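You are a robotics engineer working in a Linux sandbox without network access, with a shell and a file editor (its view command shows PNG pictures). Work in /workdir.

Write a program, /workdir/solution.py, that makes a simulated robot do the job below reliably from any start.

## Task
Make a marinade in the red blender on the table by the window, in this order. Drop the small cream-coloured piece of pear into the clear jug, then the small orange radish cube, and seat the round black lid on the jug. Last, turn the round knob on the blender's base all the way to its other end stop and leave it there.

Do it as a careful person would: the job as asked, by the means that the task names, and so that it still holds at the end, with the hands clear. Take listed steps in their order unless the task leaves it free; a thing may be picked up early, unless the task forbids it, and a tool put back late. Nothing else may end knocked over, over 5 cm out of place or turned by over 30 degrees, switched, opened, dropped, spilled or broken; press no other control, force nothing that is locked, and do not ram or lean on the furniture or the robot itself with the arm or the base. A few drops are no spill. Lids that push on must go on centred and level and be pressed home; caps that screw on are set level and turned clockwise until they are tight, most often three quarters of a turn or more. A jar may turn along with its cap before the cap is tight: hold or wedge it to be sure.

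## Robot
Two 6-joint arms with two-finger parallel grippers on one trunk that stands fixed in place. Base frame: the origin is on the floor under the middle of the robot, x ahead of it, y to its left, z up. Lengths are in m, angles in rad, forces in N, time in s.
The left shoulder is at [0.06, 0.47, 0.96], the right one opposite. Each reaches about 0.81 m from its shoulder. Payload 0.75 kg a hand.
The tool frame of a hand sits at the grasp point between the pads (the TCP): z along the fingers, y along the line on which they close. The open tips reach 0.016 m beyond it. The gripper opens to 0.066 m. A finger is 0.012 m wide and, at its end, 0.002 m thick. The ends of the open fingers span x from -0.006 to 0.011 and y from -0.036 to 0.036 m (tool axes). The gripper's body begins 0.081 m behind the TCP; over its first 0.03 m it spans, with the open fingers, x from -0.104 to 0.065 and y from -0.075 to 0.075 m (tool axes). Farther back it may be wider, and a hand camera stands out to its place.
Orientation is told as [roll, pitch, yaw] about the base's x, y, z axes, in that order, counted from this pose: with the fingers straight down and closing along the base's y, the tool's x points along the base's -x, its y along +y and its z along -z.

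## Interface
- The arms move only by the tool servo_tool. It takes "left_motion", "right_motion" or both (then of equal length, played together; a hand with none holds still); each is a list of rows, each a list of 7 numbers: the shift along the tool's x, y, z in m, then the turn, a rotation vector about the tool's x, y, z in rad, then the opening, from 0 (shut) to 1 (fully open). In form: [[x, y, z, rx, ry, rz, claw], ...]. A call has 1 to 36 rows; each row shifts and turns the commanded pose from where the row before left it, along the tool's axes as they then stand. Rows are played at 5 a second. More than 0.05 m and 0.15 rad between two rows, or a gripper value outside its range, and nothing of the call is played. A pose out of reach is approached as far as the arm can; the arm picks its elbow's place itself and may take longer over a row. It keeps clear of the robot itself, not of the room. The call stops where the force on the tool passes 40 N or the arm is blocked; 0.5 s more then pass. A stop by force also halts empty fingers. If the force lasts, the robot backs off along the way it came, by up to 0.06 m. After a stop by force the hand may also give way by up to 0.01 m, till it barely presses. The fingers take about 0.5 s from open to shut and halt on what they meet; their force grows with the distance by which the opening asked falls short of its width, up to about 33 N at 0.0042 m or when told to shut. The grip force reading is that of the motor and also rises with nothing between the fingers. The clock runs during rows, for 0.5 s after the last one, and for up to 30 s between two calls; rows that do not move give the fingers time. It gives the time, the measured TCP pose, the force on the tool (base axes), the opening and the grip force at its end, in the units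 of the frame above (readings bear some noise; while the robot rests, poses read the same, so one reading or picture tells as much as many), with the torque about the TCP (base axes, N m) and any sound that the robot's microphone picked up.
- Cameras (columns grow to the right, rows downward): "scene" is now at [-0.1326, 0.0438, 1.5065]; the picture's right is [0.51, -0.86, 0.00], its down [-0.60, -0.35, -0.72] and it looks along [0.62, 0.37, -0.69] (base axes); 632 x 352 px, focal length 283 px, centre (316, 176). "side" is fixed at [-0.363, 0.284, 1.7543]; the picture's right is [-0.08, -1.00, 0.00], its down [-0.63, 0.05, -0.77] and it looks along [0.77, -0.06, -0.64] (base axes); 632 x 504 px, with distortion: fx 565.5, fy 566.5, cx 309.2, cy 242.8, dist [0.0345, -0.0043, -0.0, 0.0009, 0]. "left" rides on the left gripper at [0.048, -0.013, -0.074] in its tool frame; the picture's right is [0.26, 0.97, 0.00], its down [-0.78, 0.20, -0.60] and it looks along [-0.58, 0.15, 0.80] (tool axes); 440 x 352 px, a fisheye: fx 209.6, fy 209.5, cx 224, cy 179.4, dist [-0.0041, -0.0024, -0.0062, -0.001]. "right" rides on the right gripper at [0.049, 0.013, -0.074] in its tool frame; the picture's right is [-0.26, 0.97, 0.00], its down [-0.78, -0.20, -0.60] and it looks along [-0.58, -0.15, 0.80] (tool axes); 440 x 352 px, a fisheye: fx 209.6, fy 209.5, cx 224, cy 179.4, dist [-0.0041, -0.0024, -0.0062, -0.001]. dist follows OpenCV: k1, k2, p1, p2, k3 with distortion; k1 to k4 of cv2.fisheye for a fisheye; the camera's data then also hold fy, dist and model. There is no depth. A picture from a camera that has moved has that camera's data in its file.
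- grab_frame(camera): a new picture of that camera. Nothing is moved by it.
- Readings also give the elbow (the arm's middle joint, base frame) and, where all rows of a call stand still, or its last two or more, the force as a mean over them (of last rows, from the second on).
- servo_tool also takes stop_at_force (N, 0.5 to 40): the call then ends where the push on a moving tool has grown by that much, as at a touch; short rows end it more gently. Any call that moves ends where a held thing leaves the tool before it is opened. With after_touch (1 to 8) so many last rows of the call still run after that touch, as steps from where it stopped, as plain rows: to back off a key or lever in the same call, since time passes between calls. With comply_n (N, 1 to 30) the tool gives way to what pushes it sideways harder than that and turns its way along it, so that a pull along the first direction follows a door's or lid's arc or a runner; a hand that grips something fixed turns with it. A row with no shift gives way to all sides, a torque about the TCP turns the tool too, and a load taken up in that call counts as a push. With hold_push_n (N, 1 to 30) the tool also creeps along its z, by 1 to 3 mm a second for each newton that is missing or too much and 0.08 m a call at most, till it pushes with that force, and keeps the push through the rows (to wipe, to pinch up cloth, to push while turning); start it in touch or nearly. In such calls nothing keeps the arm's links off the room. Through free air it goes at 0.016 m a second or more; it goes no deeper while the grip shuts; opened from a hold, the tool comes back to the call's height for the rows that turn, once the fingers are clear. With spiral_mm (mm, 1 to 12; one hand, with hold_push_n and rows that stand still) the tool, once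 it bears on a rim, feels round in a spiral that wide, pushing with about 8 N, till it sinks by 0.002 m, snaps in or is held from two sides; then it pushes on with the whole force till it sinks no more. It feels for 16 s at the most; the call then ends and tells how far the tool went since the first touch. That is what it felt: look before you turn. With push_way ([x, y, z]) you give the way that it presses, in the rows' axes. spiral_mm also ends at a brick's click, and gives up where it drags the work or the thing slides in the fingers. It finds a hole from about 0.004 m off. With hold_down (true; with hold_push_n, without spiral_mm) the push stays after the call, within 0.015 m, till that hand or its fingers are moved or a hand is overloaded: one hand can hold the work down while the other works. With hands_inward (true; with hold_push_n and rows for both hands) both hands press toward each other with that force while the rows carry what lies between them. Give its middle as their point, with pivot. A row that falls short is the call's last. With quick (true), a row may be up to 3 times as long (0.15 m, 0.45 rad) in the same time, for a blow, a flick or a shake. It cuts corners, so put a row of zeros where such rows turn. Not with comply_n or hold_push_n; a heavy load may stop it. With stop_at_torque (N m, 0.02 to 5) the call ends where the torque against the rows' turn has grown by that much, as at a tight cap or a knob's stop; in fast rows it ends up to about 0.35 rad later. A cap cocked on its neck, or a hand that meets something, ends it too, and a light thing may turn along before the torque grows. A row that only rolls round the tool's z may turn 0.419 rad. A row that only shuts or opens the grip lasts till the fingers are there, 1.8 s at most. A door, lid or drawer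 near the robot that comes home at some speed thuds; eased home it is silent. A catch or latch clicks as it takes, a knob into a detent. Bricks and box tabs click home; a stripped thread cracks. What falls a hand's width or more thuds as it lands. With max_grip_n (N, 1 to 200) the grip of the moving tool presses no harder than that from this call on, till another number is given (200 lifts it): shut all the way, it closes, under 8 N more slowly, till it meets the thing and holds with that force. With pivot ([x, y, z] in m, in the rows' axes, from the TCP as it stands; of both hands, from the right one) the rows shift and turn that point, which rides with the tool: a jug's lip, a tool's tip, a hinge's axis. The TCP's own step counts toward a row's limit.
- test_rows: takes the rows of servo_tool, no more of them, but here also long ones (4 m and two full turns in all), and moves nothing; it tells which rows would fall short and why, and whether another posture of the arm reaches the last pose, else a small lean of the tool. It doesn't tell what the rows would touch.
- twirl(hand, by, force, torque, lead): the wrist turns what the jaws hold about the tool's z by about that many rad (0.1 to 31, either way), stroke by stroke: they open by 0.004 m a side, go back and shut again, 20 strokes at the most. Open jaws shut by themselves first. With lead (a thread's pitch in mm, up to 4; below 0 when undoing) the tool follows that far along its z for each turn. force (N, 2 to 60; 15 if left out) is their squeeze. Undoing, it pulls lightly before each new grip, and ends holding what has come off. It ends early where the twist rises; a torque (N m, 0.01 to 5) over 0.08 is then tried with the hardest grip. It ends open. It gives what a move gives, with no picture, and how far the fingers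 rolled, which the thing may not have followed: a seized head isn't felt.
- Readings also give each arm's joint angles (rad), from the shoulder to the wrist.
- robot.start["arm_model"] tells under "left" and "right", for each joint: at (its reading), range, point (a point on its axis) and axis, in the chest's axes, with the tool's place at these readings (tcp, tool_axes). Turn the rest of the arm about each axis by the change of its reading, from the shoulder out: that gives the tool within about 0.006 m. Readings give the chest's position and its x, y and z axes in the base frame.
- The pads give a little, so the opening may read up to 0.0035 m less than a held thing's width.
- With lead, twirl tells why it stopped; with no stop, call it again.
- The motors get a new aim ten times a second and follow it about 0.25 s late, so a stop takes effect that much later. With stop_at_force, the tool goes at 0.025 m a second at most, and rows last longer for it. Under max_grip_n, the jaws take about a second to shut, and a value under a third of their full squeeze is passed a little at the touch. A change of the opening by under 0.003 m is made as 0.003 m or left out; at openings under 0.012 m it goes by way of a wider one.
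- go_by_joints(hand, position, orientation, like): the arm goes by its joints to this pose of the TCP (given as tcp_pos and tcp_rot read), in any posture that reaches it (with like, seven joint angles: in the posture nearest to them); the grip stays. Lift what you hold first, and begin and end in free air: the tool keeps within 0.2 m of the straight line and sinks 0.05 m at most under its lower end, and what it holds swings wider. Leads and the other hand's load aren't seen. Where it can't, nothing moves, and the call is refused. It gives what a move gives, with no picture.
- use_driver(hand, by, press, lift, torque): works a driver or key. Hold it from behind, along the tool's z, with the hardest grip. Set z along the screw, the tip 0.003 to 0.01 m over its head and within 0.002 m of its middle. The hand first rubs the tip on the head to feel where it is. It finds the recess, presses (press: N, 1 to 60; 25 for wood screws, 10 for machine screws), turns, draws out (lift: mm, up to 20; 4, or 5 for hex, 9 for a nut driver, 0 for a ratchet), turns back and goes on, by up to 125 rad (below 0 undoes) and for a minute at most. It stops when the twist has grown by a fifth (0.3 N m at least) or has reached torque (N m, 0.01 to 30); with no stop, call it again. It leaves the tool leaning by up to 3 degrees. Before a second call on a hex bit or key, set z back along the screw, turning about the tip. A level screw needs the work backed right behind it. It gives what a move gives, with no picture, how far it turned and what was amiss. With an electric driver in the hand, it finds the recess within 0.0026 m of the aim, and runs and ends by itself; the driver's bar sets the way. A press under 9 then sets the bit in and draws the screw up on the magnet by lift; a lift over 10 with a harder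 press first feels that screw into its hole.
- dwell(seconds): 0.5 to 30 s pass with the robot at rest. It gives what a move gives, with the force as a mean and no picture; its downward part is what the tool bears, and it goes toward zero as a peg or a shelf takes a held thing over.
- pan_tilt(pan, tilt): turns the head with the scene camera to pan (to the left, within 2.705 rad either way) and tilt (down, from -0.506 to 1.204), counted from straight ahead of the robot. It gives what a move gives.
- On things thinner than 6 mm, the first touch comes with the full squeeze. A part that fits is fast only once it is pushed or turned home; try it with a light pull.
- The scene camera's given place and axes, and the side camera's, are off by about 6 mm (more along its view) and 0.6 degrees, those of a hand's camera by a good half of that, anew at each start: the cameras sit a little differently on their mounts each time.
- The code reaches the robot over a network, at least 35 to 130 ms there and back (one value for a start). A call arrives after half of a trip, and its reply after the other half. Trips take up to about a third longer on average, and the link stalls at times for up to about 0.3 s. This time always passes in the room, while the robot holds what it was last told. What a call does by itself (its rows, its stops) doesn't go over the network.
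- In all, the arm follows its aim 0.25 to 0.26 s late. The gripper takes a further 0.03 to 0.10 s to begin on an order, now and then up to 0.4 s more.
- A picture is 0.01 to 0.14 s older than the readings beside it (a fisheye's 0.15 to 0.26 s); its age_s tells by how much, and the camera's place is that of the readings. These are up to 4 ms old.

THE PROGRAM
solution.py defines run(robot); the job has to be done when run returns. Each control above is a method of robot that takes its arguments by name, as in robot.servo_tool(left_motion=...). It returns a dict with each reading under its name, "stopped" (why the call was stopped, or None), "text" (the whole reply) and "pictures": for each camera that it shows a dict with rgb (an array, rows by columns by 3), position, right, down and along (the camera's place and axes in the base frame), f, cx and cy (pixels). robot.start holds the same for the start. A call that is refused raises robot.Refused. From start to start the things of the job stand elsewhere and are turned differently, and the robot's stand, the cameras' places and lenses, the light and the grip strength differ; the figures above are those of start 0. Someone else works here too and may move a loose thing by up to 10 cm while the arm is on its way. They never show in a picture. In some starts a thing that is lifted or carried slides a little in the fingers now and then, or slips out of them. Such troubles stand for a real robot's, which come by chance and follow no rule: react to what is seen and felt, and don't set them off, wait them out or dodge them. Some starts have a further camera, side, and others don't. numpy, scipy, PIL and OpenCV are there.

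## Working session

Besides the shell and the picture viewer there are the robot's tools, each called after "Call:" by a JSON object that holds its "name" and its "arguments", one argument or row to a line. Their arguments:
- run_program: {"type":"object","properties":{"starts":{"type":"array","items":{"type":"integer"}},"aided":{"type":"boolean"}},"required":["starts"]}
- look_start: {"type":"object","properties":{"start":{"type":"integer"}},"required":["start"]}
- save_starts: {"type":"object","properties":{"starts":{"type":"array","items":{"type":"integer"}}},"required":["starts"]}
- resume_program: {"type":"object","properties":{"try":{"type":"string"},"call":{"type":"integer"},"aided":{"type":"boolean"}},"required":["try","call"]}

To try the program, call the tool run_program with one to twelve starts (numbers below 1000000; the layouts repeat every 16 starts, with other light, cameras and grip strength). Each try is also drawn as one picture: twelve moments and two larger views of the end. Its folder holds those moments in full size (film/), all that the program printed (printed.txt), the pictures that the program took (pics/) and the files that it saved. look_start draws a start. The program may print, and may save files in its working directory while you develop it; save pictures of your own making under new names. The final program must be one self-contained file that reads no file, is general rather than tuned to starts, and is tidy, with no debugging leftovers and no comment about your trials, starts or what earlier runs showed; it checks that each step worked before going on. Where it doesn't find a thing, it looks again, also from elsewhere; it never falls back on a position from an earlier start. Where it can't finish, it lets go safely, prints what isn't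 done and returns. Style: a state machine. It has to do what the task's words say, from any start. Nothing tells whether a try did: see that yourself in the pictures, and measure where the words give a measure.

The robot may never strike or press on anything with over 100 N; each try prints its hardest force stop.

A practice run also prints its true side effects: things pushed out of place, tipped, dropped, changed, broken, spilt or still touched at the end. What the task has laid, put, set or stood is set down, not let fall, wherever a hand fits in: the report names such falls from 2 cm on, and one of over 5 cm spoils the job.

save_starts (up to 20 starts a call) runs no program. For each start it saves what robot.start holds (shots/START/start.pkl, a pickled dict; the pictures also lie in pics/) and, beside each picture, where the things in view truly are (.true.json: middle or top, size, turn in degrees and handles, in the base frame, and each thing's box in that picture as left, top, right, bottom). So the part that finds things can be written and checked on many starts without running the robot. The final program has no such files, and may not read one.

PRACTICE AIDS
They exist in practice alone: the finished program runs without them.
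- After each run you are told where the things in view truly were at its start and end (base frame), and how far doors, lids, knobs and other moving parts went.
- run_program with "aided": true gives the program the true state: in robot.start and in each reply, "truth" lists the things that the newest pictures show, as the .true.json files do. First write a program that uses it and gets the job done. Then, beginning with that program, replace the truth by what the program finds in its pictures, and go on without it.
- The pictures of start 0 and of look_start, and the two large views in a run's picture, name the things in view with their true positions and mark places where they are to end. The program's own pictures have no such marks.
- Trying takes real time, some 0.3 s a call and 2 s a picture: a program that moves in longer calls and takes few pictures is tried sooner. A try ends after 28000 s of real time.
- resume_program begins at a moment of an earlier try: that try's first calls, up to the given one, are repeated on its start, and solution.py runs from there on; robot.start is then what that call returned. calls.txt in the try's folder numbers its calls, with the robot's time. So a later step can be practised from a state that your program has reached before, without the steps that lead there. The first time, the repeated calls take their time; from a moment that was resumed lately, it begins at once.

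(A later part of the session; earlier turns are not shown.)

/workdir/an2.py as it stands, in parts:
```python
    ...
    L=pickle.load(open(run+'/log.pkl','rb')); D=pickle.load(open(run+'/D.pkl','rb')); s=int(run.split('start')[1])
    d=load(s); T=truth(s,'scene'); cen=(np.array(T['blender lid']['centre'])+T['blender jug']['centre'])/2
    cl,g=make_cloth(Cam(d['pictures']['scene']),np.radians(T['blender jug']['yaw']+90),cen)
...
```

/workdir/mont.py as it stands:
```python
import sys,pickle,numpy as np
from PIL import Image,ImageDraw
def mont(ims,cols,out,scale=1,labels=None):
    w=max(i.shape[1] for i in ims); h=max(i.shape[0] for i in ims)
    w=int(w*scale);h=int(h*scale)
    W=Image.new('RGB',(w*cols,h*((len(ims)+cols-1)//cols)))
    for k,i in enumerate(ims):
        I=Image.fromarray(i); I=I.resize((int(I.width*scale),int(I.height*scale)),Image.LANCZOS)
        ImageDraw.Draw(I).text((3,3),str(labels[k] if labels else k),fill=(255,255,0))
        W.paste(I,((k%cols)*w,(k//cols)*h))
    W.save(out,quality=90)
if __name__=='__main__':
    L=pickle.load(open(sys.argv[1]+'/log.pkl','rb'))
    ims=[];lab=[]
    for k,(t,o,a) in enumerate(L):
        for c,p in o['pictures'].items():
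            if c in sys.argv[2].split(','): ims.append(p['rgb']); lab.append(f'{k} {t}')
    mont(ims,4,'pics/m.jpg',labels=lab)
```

View /workdir/pics/m.jpg

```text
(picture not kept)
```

```bash
cd /workdir; ls . exp runs
```

```text
.:
an1.py
an2.py
an3.py
cam.py
cloth.py
cloth0.py
exp
mont.py
pics
runs
shots
show_truth.py
solution.py
start0

exp:
e1.py
e2.py
e3.py
e4.py
kin.py
lib0.py

runs:
002_start0
003_start2
004_start2
005_start2
005_start8
```

Call:
{"name": "save_starts", "arguments": {
  "starts": [20,21,22,23,24,25,26,27,28,29,30,31,32,33,34,35,36,37,38,39]
}}

```text
shots/20: start.pkl, pics/000_scene.true.json, pics/000_right.true.json, pics/000_left.true.json, pics/000_side.true.json
shots/21: start.pkl, pics/000_scene.true.json, pics/000_right.true.json, pics/000_left.true.json, pics/000_side.true.json
shots/22: start.pkl, pics/000_scene.true.json, pics/000_right.true.json, pics/000_left.true.json, pics/000_side.true.json
shots/23: start.pkl, pics/000_scene.true.json, pics/000_right.true.json, pics/000_left.true.json, pics/000_side.true.json
shots/24: start.pkl, pics/000_scene.true.json, pics/000_right.true.json, pics/000_left.true.json, pics/000_side.true.json
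shots/25: start.pkl, pics/000_scene.true.json, pics/000_right.true.json, pics/000_left.true.json, pics/000_side.true.json
shots/26: start.pkl, pics/000_scene.true.json, pics/000_right.true.json, pics/000_left.true.json, pics/000_side.true.json
shots/27: start.pkl, pics/000_scene.true.json, pics/000_right.true.json, pics/000_left.true.json, pics/000_side.true.json
shots/28: start.pkl, pics/000_scene.true.json, pics/000_right.true.json, pics/000_left.true.json, pics/000_side.true.json
shots/29: start.pkl, pics/000_scene.true.json, pics/000_right.true.json, pics/000_left.true.json, pics/000_side.true.json
shots/30: start.pkl, pics/000_scene.true.json, pics/000_right.true.json, pics/000_left.true.json, pics/000_side.true.json
shots/31: start.pkl, pics/000_scene.true.json, pics/000_right.true.json, pics/000_left.true.json, pics/000_side.true.json
shots/32: start.pkl, pics/000_scene.true.json, pics/000_right.true.json, pics/000_left.true.json, pics/000_side.true.json
shots/33: start.pkl, pics/000_scene.true.json, pics/000_right.true.json, pics/000_left.true.json, pics/000_side.true.json
shots/34: start.pkl, pics/000_scene.true.json, pics/000_right.true.json, pics/000_left.true.json, pics/000_side.true.json
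shots/35: start.pkl, pics/000_scene.true.json, pics/000_right.true.json, pics/000_left.true.json, pics/000_side.true.json
shots/36: start.pkl, pics/000_scene.true.json, pics/000_right.true.json, pics/000_left.true.json, pics/000_side.true.json
shots/37: start.pkl, pics/000_scene.true.json, pics/000_right.true.json, pics/000_left.true.json, pics/000_side.true.json
shots/38: start.pkl, pics/000_scene.true.json, pics/000_right.true.json, pics/000_left.true.json, pics/000_side.true.json
shots/39: start.pkl, pics/000_scene.true.json, pics/000_right.true.json, pics/000_left.true.json, pics/000_side.true.json
```

```bash
cd /workdir; mkdir -p src
cat > src/a_base.py <<'E'
"""Make a marinade: pear, then radish into the blender's jug, lid on, knob to its far stop.

The checks of the tablecloth are the common ruler. Every picture is registered to them, which
tells where the camera truly is, and through the hand cameras also where the hands truly are.
The job itself is the state machine in class Job at the end of the file.
"""
import copy
import itertools

import cv2
import numpy as np
from scipy.spatial.transform import Rotation

# ---------------------------------------------------------------------------------------------
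# What the things are like (m, rad). Profiles are (radius, height above the thing's foot).
# ---------------------------------------------------------------------------------------------
TABLE_Z = 0.75
CHECK = 0.04697
BASE_PROFILE = np.array([(0.082, 0.004), (0.085, 0.012), (0.085, 0.025), (0.084, 0.04), (0.082, 0.06),
                         (0.079, 0.08), (0.076, 0.10), (0.072, 0.115), (0.066, 0.13), (0.058, 0.142)])
UP = np.array([0.0, 0.0, 1.0])


# ---------------------------------------------------------------------------------------------
# Small geometry
# ---------------------------------------------------------------------------------------------
def turn(vector):
    return Rotation.from_rotvec(vector).as_matrix()


def turn_of(matrix):
    return Rotation.from_matrix(matrix).as_rotvec()


def wrap(angle):
    return (angle + np.pi) % (2 * np.pi) - np.pi


def norm(v):
    return np.linalg.norm(v, axis=-1)


def unit(v):
    return v / (norm(v)[..., None] + 1e-12)


def heading(angle):
    return np.stack([np.cos(angle), np.sin(angle), np.zeros_like(angle)], -1)


def bearing(v):
    return np.arctan2(v[..., 1], v[..., 0])


def at_height(point, z):
    return np.array([point[0], point[1], z])


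def apart(a, b):
    return float(np.hypot(a[0] - b[0], a[1] - b[1]))


def rings(profile, count=72):
    """Points on a solid of revolution that stands on the origin."""
    around = heading(np.arange(count) * 2 * np.pi / count)
    return np.concatenate([radius * around + height * UP for radius, height in profile])


# ---------------------------------------------------------------------------------------------
# Pictures
# ---------------------------------------------------------------------------------------------
class View:
    """A picture with the place and lens of its camera."""

    def __init__(self, picture):
        self.rgb = np.asarray(picture["rgb"]).astype(np.float32)
        self.pos = np.array(picture["position"], float)
        axes = np.array([picture["right"], picture["down"], picture["along"]], float).T
        self.rot = Rotation.from_matrix(axes).as_matrix()
        self.focal = np.array([picture["f"], picture.get("fy", picture["f"])], float)
        self.centre = np.array([picture["cx"], picture["cy"]], float) - 0.5
        self.fisheye = picture.get("model") == "fisheye"
        self.dist = np.array(picture.get("dist", np.zeros(4)), float)
        self.open = np.zeros(self.rgb.shape[:2], np.float32)
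        self.open[2:-2, 2:-2] = 1
        self.registered = False

    def placed(self, pos, rot):
        other = copy.copy(self)
        other.pos, other.rot = pos, rot
        return other

    def _stretch(self, square):
        k = self.dist
        if self.fisheye:
            return 1 + square * (k[0] + square * (k[1] + square * (k[2] + square * k[3])))
        return 1 + square * (k[0] + square * k[1])

    def project(self, points):
        local = (np.asarray(points, float) - self.pos) @ self.rot
        side = norm(local[..., :2]) + 1e-12
        angle = np.minimum(np.arctan2(side, local[..., 2]), 1.5 if self.fisheye else 1.1)
        radius = angle if self.fisheye else np.tan(angle)
        return local[..., :2] * (radius * self._stretch(radius ** 2) / side)[..., None] * self.focal + self.centre

    def rays(self, pixels):
        flat = (np.asarray(pixels, float) - self.centre) / self.focal
        seen = norm(flat) + 1e-12
        radius = seen
        for _ in range(10):
            radius = seen / self._stretch(np.minimum(radius, 1.5) ** 2)
        angle = radius if self.fisheye else np.arctan(radius)
        local = np.concatenate([flat * (np.sin(angle) / seen)[..., None], np.cos(angle)[..., None]], -1)
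        return local @ self.rot.T

    def on_level(self, pixels, z):
        rays = self.rays(pixels)
        return self.pos + rays * ((z - self.pos[2]) / np.minimum(rays[..., 2], -1e-3))[..., None]

    def pixel_size(self, points):
        return norm(np.asarray(points) - self.pos) / self.focal[0]

    def shows(self, points):
        return sample(self.open, self.project(points).reshape(1, -1, 2))[0] > 0.99

    def hide(self, points, grow=0):
        """Leaves what lies within the outline of these points out of all measurements."""
        hull = cv2.convexHull(np.round(self.project(points)).astype(np.int32))
        cv2.fillConvexPoly(self.open, hull, 0)
        if grow:
            cv2.polylines(self.open, [hull], True, 0, 2 * grow)


def sample(image, pixels):
    pixels = pixels.astype(np.float32)
    return cv2.remap(image, pixels[..., 0], pixels[..., 1], cv2.INTER_LINEAR)


def smooth(image, sigma):
    return cv2.GaussianBlur(image.astype(np.float32), (0, 0), sigma)


E
cat > src/b_cloth.py <<'E'
class Cloth:
    """The grid of the tablecloth, to which pictures are registered."""

    STEPS = 9
    REACH = 12

    def __init__(self, angle, origin, middle):
        self.angle = angle
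        self.axes = turn(angle * UP)[:, :2]
        self.origin = at_height(origin, TABLE_Z)
        self.middle = at_height(middle, TABLE_Z)

    @classmethod
    def find(cls, view, middle):
        """The cloth around this place; the view's place over the floor plan fixes the frame."""
        angles = np.radians(np.arange(-45, 45, 5))
        counts = [cls(a, middle, middle).phases(view)[2].sum() for a in angles]
        angle = np.angle(np.sum(np.square(counts) * np.exp(4j * angles))) / 4
        fit = cls(angle, middle, middle).register(view, np.diag([0.02, 0.02, 0.06, 0.05, 0.05, 0.015]) ** 2)
        if fit is None:
            return None
        placed = fit[0]
        slip = turn_of(placed.rot @ view.rot.T)[2]
        origin = view.pos + turn(-slip * UP) @ (at_height(middle, TABLE_Z) - placed.pos)
        return cls(angle - slip, origin, middle)

    def grid(self, around, reach, steps):
        """Points on the cloth, so many to a check, and their cloth coordinates in checks."""
        first = np.round((at_height(around, TABLE_Z) - self.origin) @ self.axes / CHECK)
        line = np.arange(-reach * steps, reach * steps + 1) / steps
        coords = first + np.stack(np.meshgrid(line, line, indexing="ij"), -1)
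        return self.origin + coords * CHECK @ self.axes.T, coords

    def phases(self, view):
        """How far the stripes lie off their place, wherever both sets of them show clearly."""
        def box(a):
            return cv2.blur(a.astype(np.float32), (self.STEPS, self.STEPS))

        red, green, blue = np.moveaxis(view.rgb, -1, 0)
        plain = cv2.erode(view.open * (green > 20) * (red < 1.35 * green + 10), np.ones((3, 3)))
        points, coords = self.grid(self.middle, self.REACH, self.STEPS)
        pixels = view.project(points)
        footprint = norm(points - view.pos) * view.pixel_size(points) / (view.pos[2] - TABLE_Z)
        known = (sample(plain, pixels) > 0.99) & (footprint < CHECK / 4)
        gray = sample(smooth((red + blue) / 2, 0.8), pixels)
        cover = box(known)
        detail = (gray - box(gray * known) / (cover + 1e-6)) * known
        waves = np.stack([box(detail * np.cos(2 * np.pi * c)) - 1j * box(detail * np.sin(2 * np.pi * c))
                          for c in np.moveaxis(coords, -1, 0)], -1)
        share = np.abs(waves) / (np.sqrt(np.abs(box(detail ** 2))) + 1.5)[..., None]
        clear = (cover > 0.97) & (share.min(-1) > 0.27) & (norm(share) > 0.52)
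        return points[::3, ::3], np.angle(waves[::3, ::3]), clear[::3, ::3], footprint[::3, ::3]

    def register(self, view, covariance):
        """The view as the cloth places it, the correction (turn, shift) and its covariance."""
        prior = np.linalg.inv(covariance)
        scale = CHECK / (2 * np.pi)
        change = np.zeros(6)
        placed = view
        rough_rounds = 3 if covariance[:3, :3].trace() > 0.02 ** 2 else 0
        for round_ in range(rough_rounds + 4):
            points, phase, clear, footprint = self.phases(placed)
            if clear.sum() < 20:
                return None
            reach = points - placed.pos
            shift = self.axes.T - (reach @ self.axes / reach[..., 2:])[..., None] * UP
            slope = np.concatenate([np.cross(reach[..., None, :], shift), shift], -1)
            noise = np.hypot(0.0007, 0.4 * footprint)
            step = np.zeros(6)
            if round_ < rough_rounds:
                # Differences between neighbours give the turn with no doubt about whole checks.
                pairs = [(np.s_[2:], np.s_[:-2]), (np.s_[:, 2:], np.s_[:, :-2])]
                both = [clear[a] & clear[b] for a, b in pairs]
                slope = np.concatenate([(slope[a] - slope[b])[m] for (a, b), m in zip(pairs, both)])
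                offset = np.concatenate([wrap(phase[a] - phase[b])[m] for (a, b), m in zip(pairs, both)]) * scale
                noise = np.concatenate([noise[a][m] for (a, _), m in zip(pairs, both)])
                if len(noise) < 10:
                    return None
            else:
                slope, noise = slope[clear], noise[clear]
                common = np.angle((np.exp(1j * phase[clear]) / noise[:, None]).sum(0))
                offset = (wrap(phase[clear] - common) + common) * scale
                step[3:] = self.axes @ common * scale
            for _ in range(6):
                misfit = norm(offset - slope @ step) / noise
                weight = (1 + (misfit / max(1.0, 1.5 * np.median(misfit))) ** 2) ** -2 / noise ** 2 / 9
                firmness = np.einsum("n,nij,nik->jk", weight, slope, slope) + prior
                step = np.linalg.solve(firmness, np.einsum("n,nij,ni->j", weight, slope, offset) - prior @ change)
            placed = placed.placed(placed.pos + step[3:], turn(step[:3]) @ placed.rot)
            change = np.concatenate([turn_of(placed.rot @ view.rot.T), placed.pos - view.pos])
        if np.median(misfit) > 1.2 or (misfit < 2).sum() < 20:
            return None
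        placed.registered = True
        return placed, change, np.linalg.inv(firmness)


# ---------------------------------------------------------------------------------------------
# Fitting known shapes to edges
# ---------------------------------------------------------------------------------------------
def outline(view, points, count):
    """Evenly spread points on the silhouette of a convex solid, and its outward normals."""
    ahead = unit(points.mean(0) - view.pos)
    right = unit(np.cross(view.rot[:, 1], ahead))
    reach = points - view.pos
    flat = np.stack([reach @ right, reach @ np.cross(ahead, right)], -1) / np.maximum(reach @ ahead, 1e-3)[:, None]
    order = cv2.convexHull(flat.astype(np.float32), returnPoints=False)[:, 0]
    order = np.append(order, order[0])
    length = np.concatenate([[0], np.cumsum(norm(np.diff(view.project(points[order]), axis=0)))])
    marks = np.linspace(0, length[-1], count, endpoint=False)
    chosen = np.stack([np.interp(marks, length, points[order, k]) for k in range(3)], -1)
    pixels = view.project(chosen)
    along = unit(np.roll(pixels, -1, 0) - np.roll(pixels, 1, 0))
    normals = np.stack([along[:, 1], -along[:, 0]], -1)
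    return chosen, normals * np.sign(np.sum(normals * (pixels - pixels.mean(0))))


def edges(view, image, points, normals, reach):
    """Where along each normal, within reach (pixels), the image falls most steeply, and how."""
    line = np.arange(-np.ceil(reach) - 1.5, np.ceil(reach) + 1.6, 0.5)
    pixels = view.project(points)[:, None] + line[:, None] * normals[:, None]
    values = sample(image, pixels)
    fall = values[:, :-4] - values[:, 4:]
    line = line[2:-2]
    best = 1 + np.argmax((fall * np.exp(-0.3 * (line / reach) ** 2))[:, 1:-1], axis=1)
    before, peak, after = (fall[np.arange(len(best)), best + k] for k in (-1, 0, 1))
    offset = line[best] + 0.25 * np.clip((before - after) / np.minimum(before - 2 * peak + after, -1e-6), -2, 2)
    seen = (sample(view.open, pixels).min(1) > 0.99) & (peak >= np.maximum(before, after))
    return offset, peak * seen, sample(view.open, pixels)[:, len(line) // 2 + 2] > 0.99


def fit_edges(contours, guess, spread, reaches, contrast):
    """Fits a shape's parameters to edges.

    contours(parameters) lists (view, image, points, normals, slopes), where slopes tells how the
    points move with the parameters. reaches (m) narrows the search from round to round.
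    Gives the parameters, their covariance and the share of the visible outline that agrees.
    """
    value = np.array(guess, float)
    prior = np.diag(1 / np.square(spread))
    for reach in reaches:
        rows, offsets, weights, windows, visible = [], [], [], [], 0
        for view, image, points, normals, slopes in contours(value):
            if len(points) == 0:
                continue
            window = max(1.5, reach / np.median(view.pixel_size(points)))
            offset, strength, shown = edges(view, image, points, normals, window)
            moved = view.project(points[:, None] + 1e-5 * slopes) - view.project(points)[:, None]
            rows.append(np.einsum("nki,ni->nk", moved, normals) / 1e-5)
            offsets.append(offset)
            weights.append(np.clip(2 * strength / contrast - 1, 0, 1))
            windows.append(np.full(len(points), max(0.6, window / 4)))
            visible += shown.sum()
        if visible < 8:
            return value, np.linalg.inv(prior), 0.0
        rows, offsets, weights, windows = map(np.concatenate, (rows, offsets, weights, windows))
        step = np.zeros(len(value))
        for slack in (4, 2, 1, 1, 1):
            misfit = (offsets - rows @ step) / windows
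            weight = weights * (1 + (misfit / slack) ** 2) ** -2 / windows ** 2 / 2
            firmness = (rows.T * weight) @ rows + prior
            step = np.linalg.solve(firmness, (rows.T * weight) @ offsets - prior @ (value - guess))
        value += step
    return value, np.linalg.inv(firmness), float(np.sum(weights * (np.abs(misfit) < 2)) / visible)


def redness(view):
    red, green, blue = np.moveaxis(smooth(view.rgb, 0.6), -1, 0)
    return (red - np.maximum(green, blue)) / 100


E
cat > dev.py <<'E'
import glob,pickle,json,sys,time
for _f in sorted(glob.glob('/workdir/src/*.py')): exec(compile(open(_f).read(),_f,'exec'))
np.set_printoptions(precision=4,suppress=True,linewidth=200)
from mont import mont
def load(s): return pickle.load(open(f'/workdir/shots/{s}/start.pkl','rb'))
def truth(s):
    T={}
    for f in glob.glob(f'/workdir/shots/{s%16}/pics/*.true.json'):
        for t in json.load(open(f))['things']: T[t['name']]=t
    j=T['blender jug']; y=np.radians(j['yaw']); d=T['blender speed dial']; ax=unit(np.array([*d['axis'][:2],0]))
    b=(np.array(j['centre'])-0.0250*heading(y)+np.array(d['pivot'])+0.081*ax)/2
    return dict(blender=at_height(b,0.75),facing=y-np.pi/2,lid=at_height(T['blender lid']['centre'],0.75),pear=np.array(T['pear piece']['centre']),radish=np.array(T['radish cube']['centre']),
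       pear_yaw=np.radians(T['pear piece']['yaw']),radish_yaw=np.radians(T['radish cube']['yaw']))
FIX=np.diag([0.012]*3+[0.008]*3)**2
HAND=np.diag([0.06]*3+[0.012]*3)**2
def u8(a): return np.clip(a,0,255).astype(np.uint8)
def crop(v,P,r,size=300,pts=None,img=None,col=(0,255,255)):
    c=v.project(P); k=size/(2*r/v.pixel_size(P))
    M=np.array([[k,0,size/2-k*c[0]],[0,k,size/2-k*c[1]]])
    im=u8(cv2.warpAffine(v.rgb if img is None else img,M,(size,size),flags=cv2.INTER_CUBIC))
    if im.ndim==2: im=np.dstack([im]*3)
    im=np.ascontiguousarray(im)
    if pts is not None:
        for u in (v.project(pts)-c)*k+size/2: cv2.circle(im,(int(u[0]*16),int(u[1]*16)),16,col,-1,cv2.LINE_AA,4)
    return im
def reg(s,names=('scene','side')):
    d=load(s); T=truth(s); V={n:View(p) for n,p in d['pictures'].items()}
    cl=Cloth.find(V['scene'],(T['blender']+T['lid'])/2); out={}
    for n in names:
        f=cl.register(V[n],FIX*2 if n in('scene','side') else HAND)
        if f is not None: out[n]=f[0]
    return cl,out,T
E
cat > t_prof.py <<'E'
from dev import *
data=[]
for s in range(40):
    cl,V,T=reg(s); data.append((s,cl,V,T))
    if len(V)<2: print(s,'missing',list(V))
prof=BASE_PROFILE.copy()
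def cont(views,prof,b,withprof=False):
    out=[]
    for v in views:
        P,N=outline(v,rings(prof)+at_height(b,0.75),90); k=P[:,2]<0.75+0.128; P=P[k];N=N[k]
        sl=np.tile(np.eye(3)[:2],(len(P),1,1))
        if withprof:
            w=np.stack([np.interp(P[:,2]-0.75,prof[:,1],e) for e in np.eye(len(prof))],-1)
            sl=w[:,:,None]*unit((P-at_height(b,0.75))*[1,1,0])[:,None]
        out.append((v,redness(v),P,N,sl))
    return out
for it in range(3):
    B=[]
    for s,cl,V,T in data:
        b,C,q=fit_edges(lambda b:cont(V.values(),prof,b),T['blender'][:2],[0.02]*2,[0.02,0.01,0.005,0.003],0.15); B.append(b)
    def allc(r):
        p=np.c_[r,prof[:,1]]; return sum([cont([V['side']],p,b,True) for (s,cl,V,T),b in zip(data,B) if 'side' in V],[])
    r,C,q=fit_edges(allc,prof[:,0],[0.003]*len(prof),[0.006,0.004,0.003],0.15); prof[:,0]=r; print(r,q)
ims=[]
for (s,cl,V,T),b in zip(data,B):
    bs=[fit_edges(lambda b:cont([v],prof,b),b,[0.02]*2,[0.01,0.005,0.003],0.15) for v in V.values()]
    F=turn(T['facing']*UP)[:2,:2]
    cc=(b-cl.origin[:2])@F/CHECK
    print(s,'err',((b-T['blender'][:2])*1000).round(1),'scene/side-both',[((x[0]-b)*1000).round(1).tolist()+[round(x[2],2)] for x in bs],'in cloth mm',((cc%1)*CHECK*1000).round(1),round(np.degrees(wrap(4*(cl.angle-T['facing']))/4),1))
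    if s in(0,3,6,13,9,15):
        for v in V.values(): ims.append(crop(v,at_height(b,0.84),0.13,450,cont([v],prof,b)[0][2]))
mont(ims,4,'pics/m.jpg')
E
time python3 t_prof.py
```

```text
[0.0819 0.0851 0.0833 0.0826 0.0807 0.0801 0.0783 0.0742 0.0671 0.058 ] 0.5436222437466767
[0.0817 0.0851 0.0808 0.081  0.0789 0.0803 0.0788 0.0744 0.0673 0.058 ] 0.6131232408664116
[0.0815 0.0851 0.0786 0.0795 0.0773 0.0804 0.0789 0.0745 0.0675 0.058 ] 0.6345717716115261
0 err [1.1 2.8] scene/side-both [[-0.2, 0.6, 0.76], [-0.2, -0.1, 0.85]] in cloth mm [40.8 32.6] 0.7
1 err [ 5.7 10.1] scene/side-both [[2.4, 1.3, 0.77], [-0.9, 0.5, 0.76]] in cloth mm [26.3 44.3] 0.6
2 err [6.9 2. ] scene/side-both [[0.1, 1.5, 0.8], [0.3, -0.3, 0.71]] in cloth mm [41.3 13.5] -0.4
3 err [-1.  8.] scene/side-both [[1.7, -1.4, 0.8], [-0.3, -0.0, 0.6]] in cloth mm [31.5 41.7] 0.5
4 err [-7.   0.6] scene/side-both [[1.2, 0.3, 0.79], [-0.4, 0.0, 0.82]] in cloth mm [35.9 42.9] 0.9
5 err [ 1.8 -6.1] scene/side-both [[1.7, -1.6, 0.81], [-0.1, 0.4, 0.61]] in cloth mm [ 8.  42.8] -0.6
6 err [ 6.7 -2.8] scene/side-both [[4.1, -1.3, 0.61], [-0.3, 0.0, 0.61]] in cloth mm [ 8.2 45.6] -0.9
7 err [-5.7  4. ] scene/side-both [[5.5, 1.9, 0.62], [0.0, 0.1, 0.69]] in cloth mm [20.2 46.1] -0.2
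8 err [-11.1  -1.4] scene/side-both [[4.6, -0.9, 0.66], [0.0, -0.2, 0.71]] in cloth mm [45.9 10.2] -0.3
9 err [-2.7 -2.1] scene/side-both [[2.5, -2.6, 0.64], [-0.2, -0.1, 0.58]] in cloth mm [44.7  2.2] -0.6
10 err [-4.8  6.6] scene/side-both [[3.0, -1.4, 0.82], [-0.2, 1.1, 0.65]] in cloth mm [24.1 41.8] 0.2
11 err [ 0.6 -2.6] scene/side-both [[1.9, 0.4, 0.74], [-0.3, -0.0, 0.45]] in cloth mm [15.8 44.3] -0.6
12 err [ 10.  -10.3] scene/side-both [[0.8, 1.9, 0.71], [-0.6, -0.3, 0.35]] in cloth mm [34.9 44.1] -0.7
13 err [5.6 6.5] scene/side-both [[1.6, -0.7, 0.67], [-0.3, -0.0, 0.52]] in cloth mm [30.2 41.6] 0.8
14 err [ 6.9 -6.3] scene/side-both [[1.4, -0.8, 0.78], [-0.2, -0.1, 0.55]] in cloth mm [30.3 42.3] -0.7
15 err [8.1 5. ] scene/side-both [[2.6, -2.4, 0.68], [-0.2, 0.2, 0.64]] in cloth mm [ 9.4 42. ] 0.8
16 err [-3.7  9.1] scene/side-both [[3.2, -1.3, 0.92], [-0.6, 1.4, 0.73]] in cloth mm [43.7 30.3] 0.7
17 err [6.3 4.3] scene/side-both [[0.8, 1.8, 0.68], [-0.6, 0.2, 0.68]] in cloth mm [27.  44.4] 0.4
18 err [-1. -1.] scene/side-both [[-0.3, 1.1, 0.65], [-0.6, 0.1, 0.75]] in cloth mm [42.6 13.5] -0.7
19 err [-4.   2.2] scene/side-both [[1.0, 0.7, 0.9], [-0.3, 0.1, 0.75]] in cloth mm [30.1 43.6] 0.8
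20 err [0.5 3.1] scene/side-both [[-0.6, 0.8, 0.67], [2.0, -1.0, 0.55]] in cloth mm [35.  43.4] 0.7
21 err [0.2 1.7] scene/side-both [[2.0, -1.4, 0.73], [-0.2, 0.3, 0.62]] in cloth mm [ 7.4 42.1] -0.1
22 err [ 4.1 -3.6] scene/side-both [[1.6, 1.2, 0.66], [-0.6, -0.9, 0.79]] in cloth mm [ 6.4 44.1] -0.7
23 err [-3.  2.] scene/side-both [[4.7, 2.3, 0.68], [-0.1, 0.2, 0.81]] in cloth mm [20.  46.7] -0.5
24 err [4.5 4.2] scene/side-both [[4.0, -1.3, 0.69], [-0.5, 0.3, 0.58]] in cloth mm [43.8  9.1] 0.1
25 err [-9.  -1.9] scene/side-both [[4.8, -1.2, 0.65], [-0.2, 0.1, 0.69]] in cloth mm [45.4  2.5] -0.1
26 err [10.1 -2. ] scene/side-both [[0.7, 0.7, 0.71], [-0.3, -0.0, 0.71]] in cloth mm [22.2 44.3] -0.1
27 err [3.9 2.1] scene/side-both [[2.9, -0.0, 0.65], [-0.2, -0.0, 0.59]] in cloth mm [15.3 42.9] -0.1
28 err [-2.9  1.3] scene/side-both [[2.0, 0.5, 0.73], [-0.4, -0.1, 0.54]] in cloth mm [34.3 42.7] 0.1
29 err [2.7 7.7] scene/side-both [[-0.4, 1.0, 0.59], [0.1, -0.3, 0.67]] in cloth mm [29.7 44.2] 0.1
30 err [9.3 0.6] scene/side-both [[4.3, -2.3, 0.79], [-0.0, 0.1, 0.65]] in cloth mm [31.9 40.6] -0.6
31 err [3.5 1.7] scene/side-both [[2.3, -1.9, 0.76], [-0.4, 0.5, 0.62]] in cloth mm [ 9.3 41.8] 0.7
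32 err [-7.9 -6.2] scene/side-both [[3.0, -2.4, 0.7], [-0.1, -0.1, 0.6]] in cloth mm [42.4 30.1] 0.5
33 err [-7.1 -2.6] scene/side-both [[0.9, -1.2, 0.79], [-0.1, 0.2, 0.68]] in cloth mm [28.8 42. ] -0.0
34 err [-5.7  9.7] scene/side-both [[0.5, 0.3, 0.86], [-0.5, -0.2, 0.78]] in cloth mm [41.9 12.6] 0.2
35 err [13.1  4.2] scene/side-both [[1.6, 1.0, 0.76], [-0.4, 0.0, 0.57]] in cloth mm [31.4 44. ] 0.4
36 err [-1.4  1.9] scene/side-both [[4.0, 2.7, 0.76], [-0.1, -0.3, 0.67]] in cloth mm [40.8 46. ] -0.0
37 err [-0.6  4.4] scene/side-both [[1.7, -1.7, 0.84], [-0.4, 0.1, 0.59]] in cloth mm [ 6.9 42.4] -0.3
38 err [-0.6  1.9] scene/side-both [[3.7, 2.4, 0.7], [-0.6, 0.0, 0.59]] in cloth mm [5.5 0.1] -0.4
39 err [-3.3  2.1] scene/side-both [[2.7, -1.6, 0.71], [-0.3, 0.0, 0.6]] in cloth mm [17.3 42.5] -0.1
real	0m43.161s
user	0m38.580s
sys	0m4.503s
```

View /workdir/pics/m.jpg

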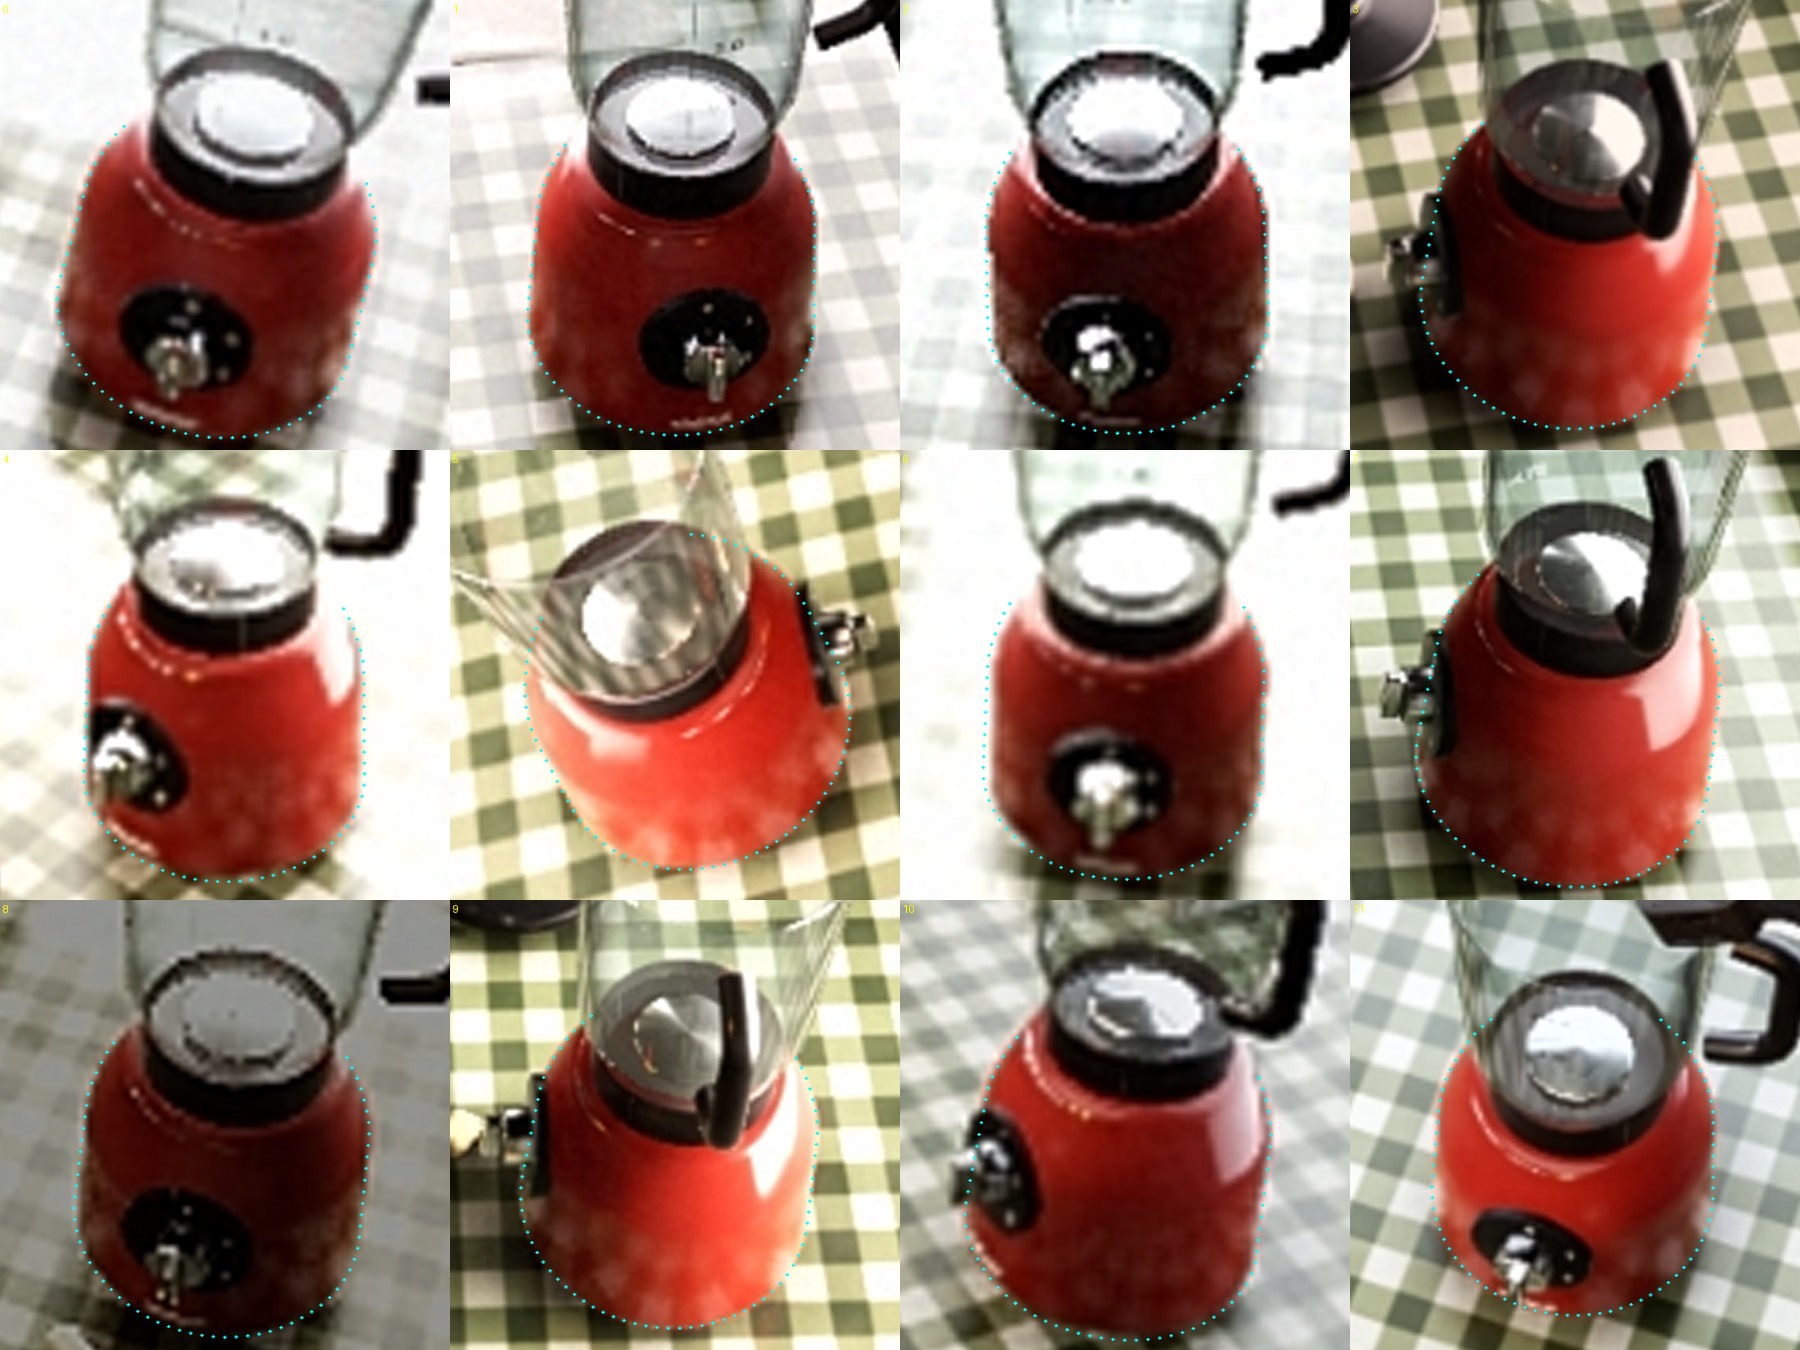

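```bash
cd /workdir; cat > src/d_kin.py <<'E'
# ---------------------------------------------------------------------------------------------
# Kinematics. A posture is (waist, shoulder, elbow, forearm roll, wrist pitch, wrist roll).
# ---------------------------------------------------------------------------------------------
SHOULDER = {"left": np.array([0.06, 0.47, 0.96]), "right": np.array([0.06, -0.47, 0.96])}
UPPER_ARM, FOREARM, HAND, CRANK = 0.3059, 0.30, 0.1997, 0.1961
LOWEST = np.array([-2.0, -1.5, 0.38, -2.9, -1.72, -2.9])
HIGHEST = np.array([2.0, 1.14, 2.98, 2.9, 2.08, 2.9])
FINGERS_DOWN = np.diag([-1.0, 1.0, -1.0])
FLANGE = np.array([[0.0, 0.0, 1.0], [0.0, 1.0, 0.0], [-1.0, 0.0, 0.0]])
FULL_OPENING = 0.066


def about(axis, angle):
    angle = np.asarray(angle, float)
    a, b = (axis + 1) % 3, (axis + 2) % 3
    matrix = np.zeros(angle.shape + (3, 3))
    matrix[..., axis, axis] = 1
    matrix[..., a, a] = matrix[..., b, b] = np.cos(angle)
    matrix[..., b, a] = np.sin(angle)
    matrix[..., a, b] = -np.sin(angle)
    return matrix


def aimed(yaw, tilt):
    """The tool's axes with the fingers raised by tilt from straight down toward yaw."""
    return about(2, yaw) @ about(1, -tilt) @ FINGERS_DOWN


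def forward(side, q):
    """The TCP, the tool's axes, the elbow and the wrist of one posture or of many."""
    q = np.moveaxis(np.asarray(q, float), -1, 0)
    waist = about(2, q[0])
    forearm = waist @ about(1, q[1] + q[2] - np.pi / 2)
    elbow = SHOULDER[side] + UPPER_ARM * (waist @ about(1, q[1] + CRANK))[..., 2]
    wrist = elbow + FOREARM * forearm[..., 0]
    rot = forearm @ about(0, q[3]) @ about(1, q[4]) @ about(0, q[5]) @ FLANGE
    return wrist + HAND * rot[..., 2], rot, elbow, wrist


def postures(side, pos, rot):
    """The postures within the joints' ranges that give this pose."""
    wrist = pos - HAND * rot[:, 2] - SHOULDER[side]
    cosine = (wrist @ wrist - UPPER_ARM ** 2 - FOREARM ** 2) / (2 * UPPER_ARM * FOREARM)
    if abs(cosine) > 1:
        return []
    bend = np.arccos(cosine)
    lean = np.arctan2(norm(wrist[:2]), wrist[2]) - np.arctan2(FOREARM * np.sin(bend), UPPER_ARM + FOREARM * cosine)
    arm = [bearing(wrist), lean - CRANK, bend + CRANK]
    rest = (about(2, arm[0]) @ about(1, arm[1] + arm[2] - np.pi / 2)).T @ rot @ FLANGE.T
    found = [np.array(arm + [np.arctan2(s * rest[1, 0], -s * rest[2, 0]), s * np.arccos(np.clip(rest[0, 0], -1, 1)),
                             np.arctan2(s * rest[0, 1], s * rest[0, 2])]) for s in (1, -1)]
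    return [q for q in found if within_range(q)]


def within_range(q):
    return bool(np.all(q >= LOWEST) and np.all(q <= HIGHEST))


def jacobian(side, q):
    """How the tool turns and shifts with each joint."""
    pos, rot = forward(side, np.vstack([q, q + 1e-5 * np.eye(6)]))[:2]
    return np.vstack([turn_of(rot[1:] @ rot[0].T).T, (pos[1:] - pos[0]).T]) / 1e-5


def posture_near(side, pos, rot, q, rounds=8):
    """The posture next to q for this pose; near a straight wrist the turn gives way, not the place."""
    weight = np.array([1, 1, 1, 10, 10, 10])
    start = q = np.array(q, float)
    for _ in range(rounds):
        now, axes = forward(side, q)[:2]
        slope = jacobian(side, q) * weight[:, None]
        miss = np.concatenate([turn_of(rot @ axes.T), pos - now]) * weight
        step = np.linalg.solve(slope.T @ slope + 0.002 * np.eye(6), slope.T @ miss - 0.002 * (q - start))
        q = q + step * min(1.0, 0.5 / (np.abs(step).max() + 1e-9))
    return q


def between(first, last, step=0.05):
    count = max(1, int(np.ceil(np.abs(last - first).max() / step)))
    return first + np.linspace(0, 1, count + 1)[:, None] * (last - first)


def through(stops, step=0.05):
    return np.concatenate([[stops[0]]] + [between(a, b, step)[1:] for a, b in zip(stops, stops[1:])])


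# ---------------------------------------------------------------------------------------------
# Clearance. The robot is a set of balls (x, y, z, radius).
# ---------------------------------------------------------------------------------------------
HAND_BALLS = np.array(
    [(0.0, y, -0.098, 0.026) for y in (-0.055, -0.028, 0.028, 0.055)]
    + [(0.0, 0.0, z, 0.036) for z in (-0.11, -0.14, -0.17)]
    + [(-0.05, 0.0, -0.115, 0.022), (-0.085, 0.0, -0.105, 0.03), (-0.09, 0.0, -0.125, 0.028),
       (0.035, 0.0, -0.095, 0.02), (0.05, 0.013, -0.082, 0.016), (0.05, -0.013, -0.082, 0.016)])
FINGER_BALLS = np.array([(0.003, 0.001, 0.011, 0.006), (0.003, 0.004, -0.002, 0.008), (0.002, 0.009, -0.02, 0.012),
                         (0.0, 0.016, -0.042, 0.016), (0.0, 0.022, -0.064, 0.02)])
SHELF_TOP, SHELF_FRONT, SHELF_SIDE = 0.835, 0.175, 0.63


def tool_balls(opening):
    finger = FINGER_BALLS + (0, opening / 2, 0, 0)
    return np.concatenate([finger, finger * (1, -1, 1, 1), HAND_BALLS])


def body_balls(side, path, balls):
    """The centres and radii of these balls on the tool, then of the forearm's, along a path."""
    pos, rot, elbow, wrist = forward(side, path)
    on_tool = pos[:, None] + np.einsum("nij,kj->nki", rot, balls[:, :3])
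    on_arm = wrist[:, None] + np.linspace(0, 1, 8)[:, None] * (elbow - wrist)[:, None]
    return np.concatenate([on_tool, on_arm], 1), np.concatenate([balls[:, 3], np.full(8, 0.042)])


def to_post(points, centre, radius, low, high):
    """The distance to an upright cylinder."""
    out = norm(points[..., :2] - centre[:2]) - radius
    over = np.maximum(points[..., 2] - high, low - points[..., 2])
    return np.hypot(np.maximum(out, 0), np.maximum(over, 0)) + np.minimum(np.maximum(out, over), 0)


def to_rod(points, first, last):
    along = last - first
    share = np.clip(np.sum((points - first) * along, -1) / np.sum(along * along, -1), 0, 1)
    return norm(points - first - share[..., None] * along)


def to_shelf(points):
    """The distance to the plate that the arms stand on."""
    out = np.stack([points[..., 0] - SHELF_FRONT, np.abs(points[..., 1]) - SHELF_SIDE, points[..., 2] - SHELF_TOP], -1)
    return norm(np.maximum(out, 0)) + np.minimum(out.max(-1), 0)


E
cat > t_body.py <<'E'
from dev import *
def myq(h,q):
    s=-1 if h=='left' else 1
    return np.array([s*q[0],q[1],q[3],s*q[4],q[5],s*q[6]])
def draw(v,c,r,im,k,P0):
    for p,rr in zip(c,r):
        u=(v.project(p)-P0[0])*k+P0[1]; 
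        cv2.circle(im,(int(u[0]),int(u[1])),int(np.linalg.norm(v.project(p+v.rot[:,0]*rr)-v.project(p))*k),(0,255,255),1,cv2.LINE_AA)
ims=[]
def show(v,h,q,w):
    c,r=body_balls(h,q[None],tool_balls(w)); c=c[0]; P=c[14]
    im=crop(v,P,0.17,600,img=255*(v.rgb/255)**0.6); draw(v,c,r,im,600/(0.34/v.pixel_size(P)),(v.project(P),300)); ims.append(im)
for s,h in((15,'right'),(12,'left')):
    cl,V,T=reg(s); show(V['side'],h,myq(h,load(s)[h+'_joint angles']),0.066)
L=pickle.load(open('runs/003_start2/log.pkl','rb'))
show(View(L[19][1]['pictures']['side']),'right',myq('right',[0.901,0.305,0,1.321,-0.007,0.569,-0.002]),0.066)
show(View(L[5][1]['pictures']['side']),'left',myq('left',L[5][2]['q']),0.05)
for s in (13,3):
    cl,V,T=reg(s); v=V['side' if s==13 else 'scene']
    pts=np.concatenate([np.c_[np.full(60,SHELF_FRONT),np.linspace(-SHELF_SIDE,SHELF_SIDE,60),np.full(60,SHELF_TOP)],rings([(0.07,0.84),(0.07,0.9),(0.05,1.0)],30)+at_height(SHOULDER['left'],0),np.c_[np.linspace(-.2,SHELF_FRONT,20),np.full(20,SHELF_SIDE),np.full(20,SHELF_TOP)]])
    ims.append(crop(v,np.array([0.15,0.3,0.85]),0.5,600,pts,img=255*(v.rgb/255)**0.6))
mont(ims,3,'pics/m.jpg')
E
python3 t_body.py
```

```text
Traceback (most recent call last):
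  File "/workdir/t_body.py", line 14, in <module>
    cl,V,T=reg(s); show(V['side'],h,myq(h,load(s)[h+'_joint angles']),0.066)
                   ~~~~^^^^^^^^^^^^^^^^^^^^^^^^^^^^^^^^^^^^^^^^^^^^^^^^^^^^^
  File "/workdir/t_body.py", line 11, in show
    c,r=body_balls(h,q[None],tool_balls(w)); c=c[0]; P=c[14]
        ~~~~~~~~~~^^^^^^^^^^^^^^^^^^^^^^^^^
  File "/workdir/src/d_kin.py", line 107, in body_balls
    pos, rot, elbow, wrist = forward(side, path)
                             ~~~~~~~^^^^^^^^^^^^
  File "/workdir/src/d_kin.py", line 37, in forward
    return wrist + HAND * rot[..., 2], rot, elbow, wrist
                   ~~~~~^~~~~~~~~~~~~
ValueError: operands could not be broadcast together with shapes (6,6) (1,3) 
```

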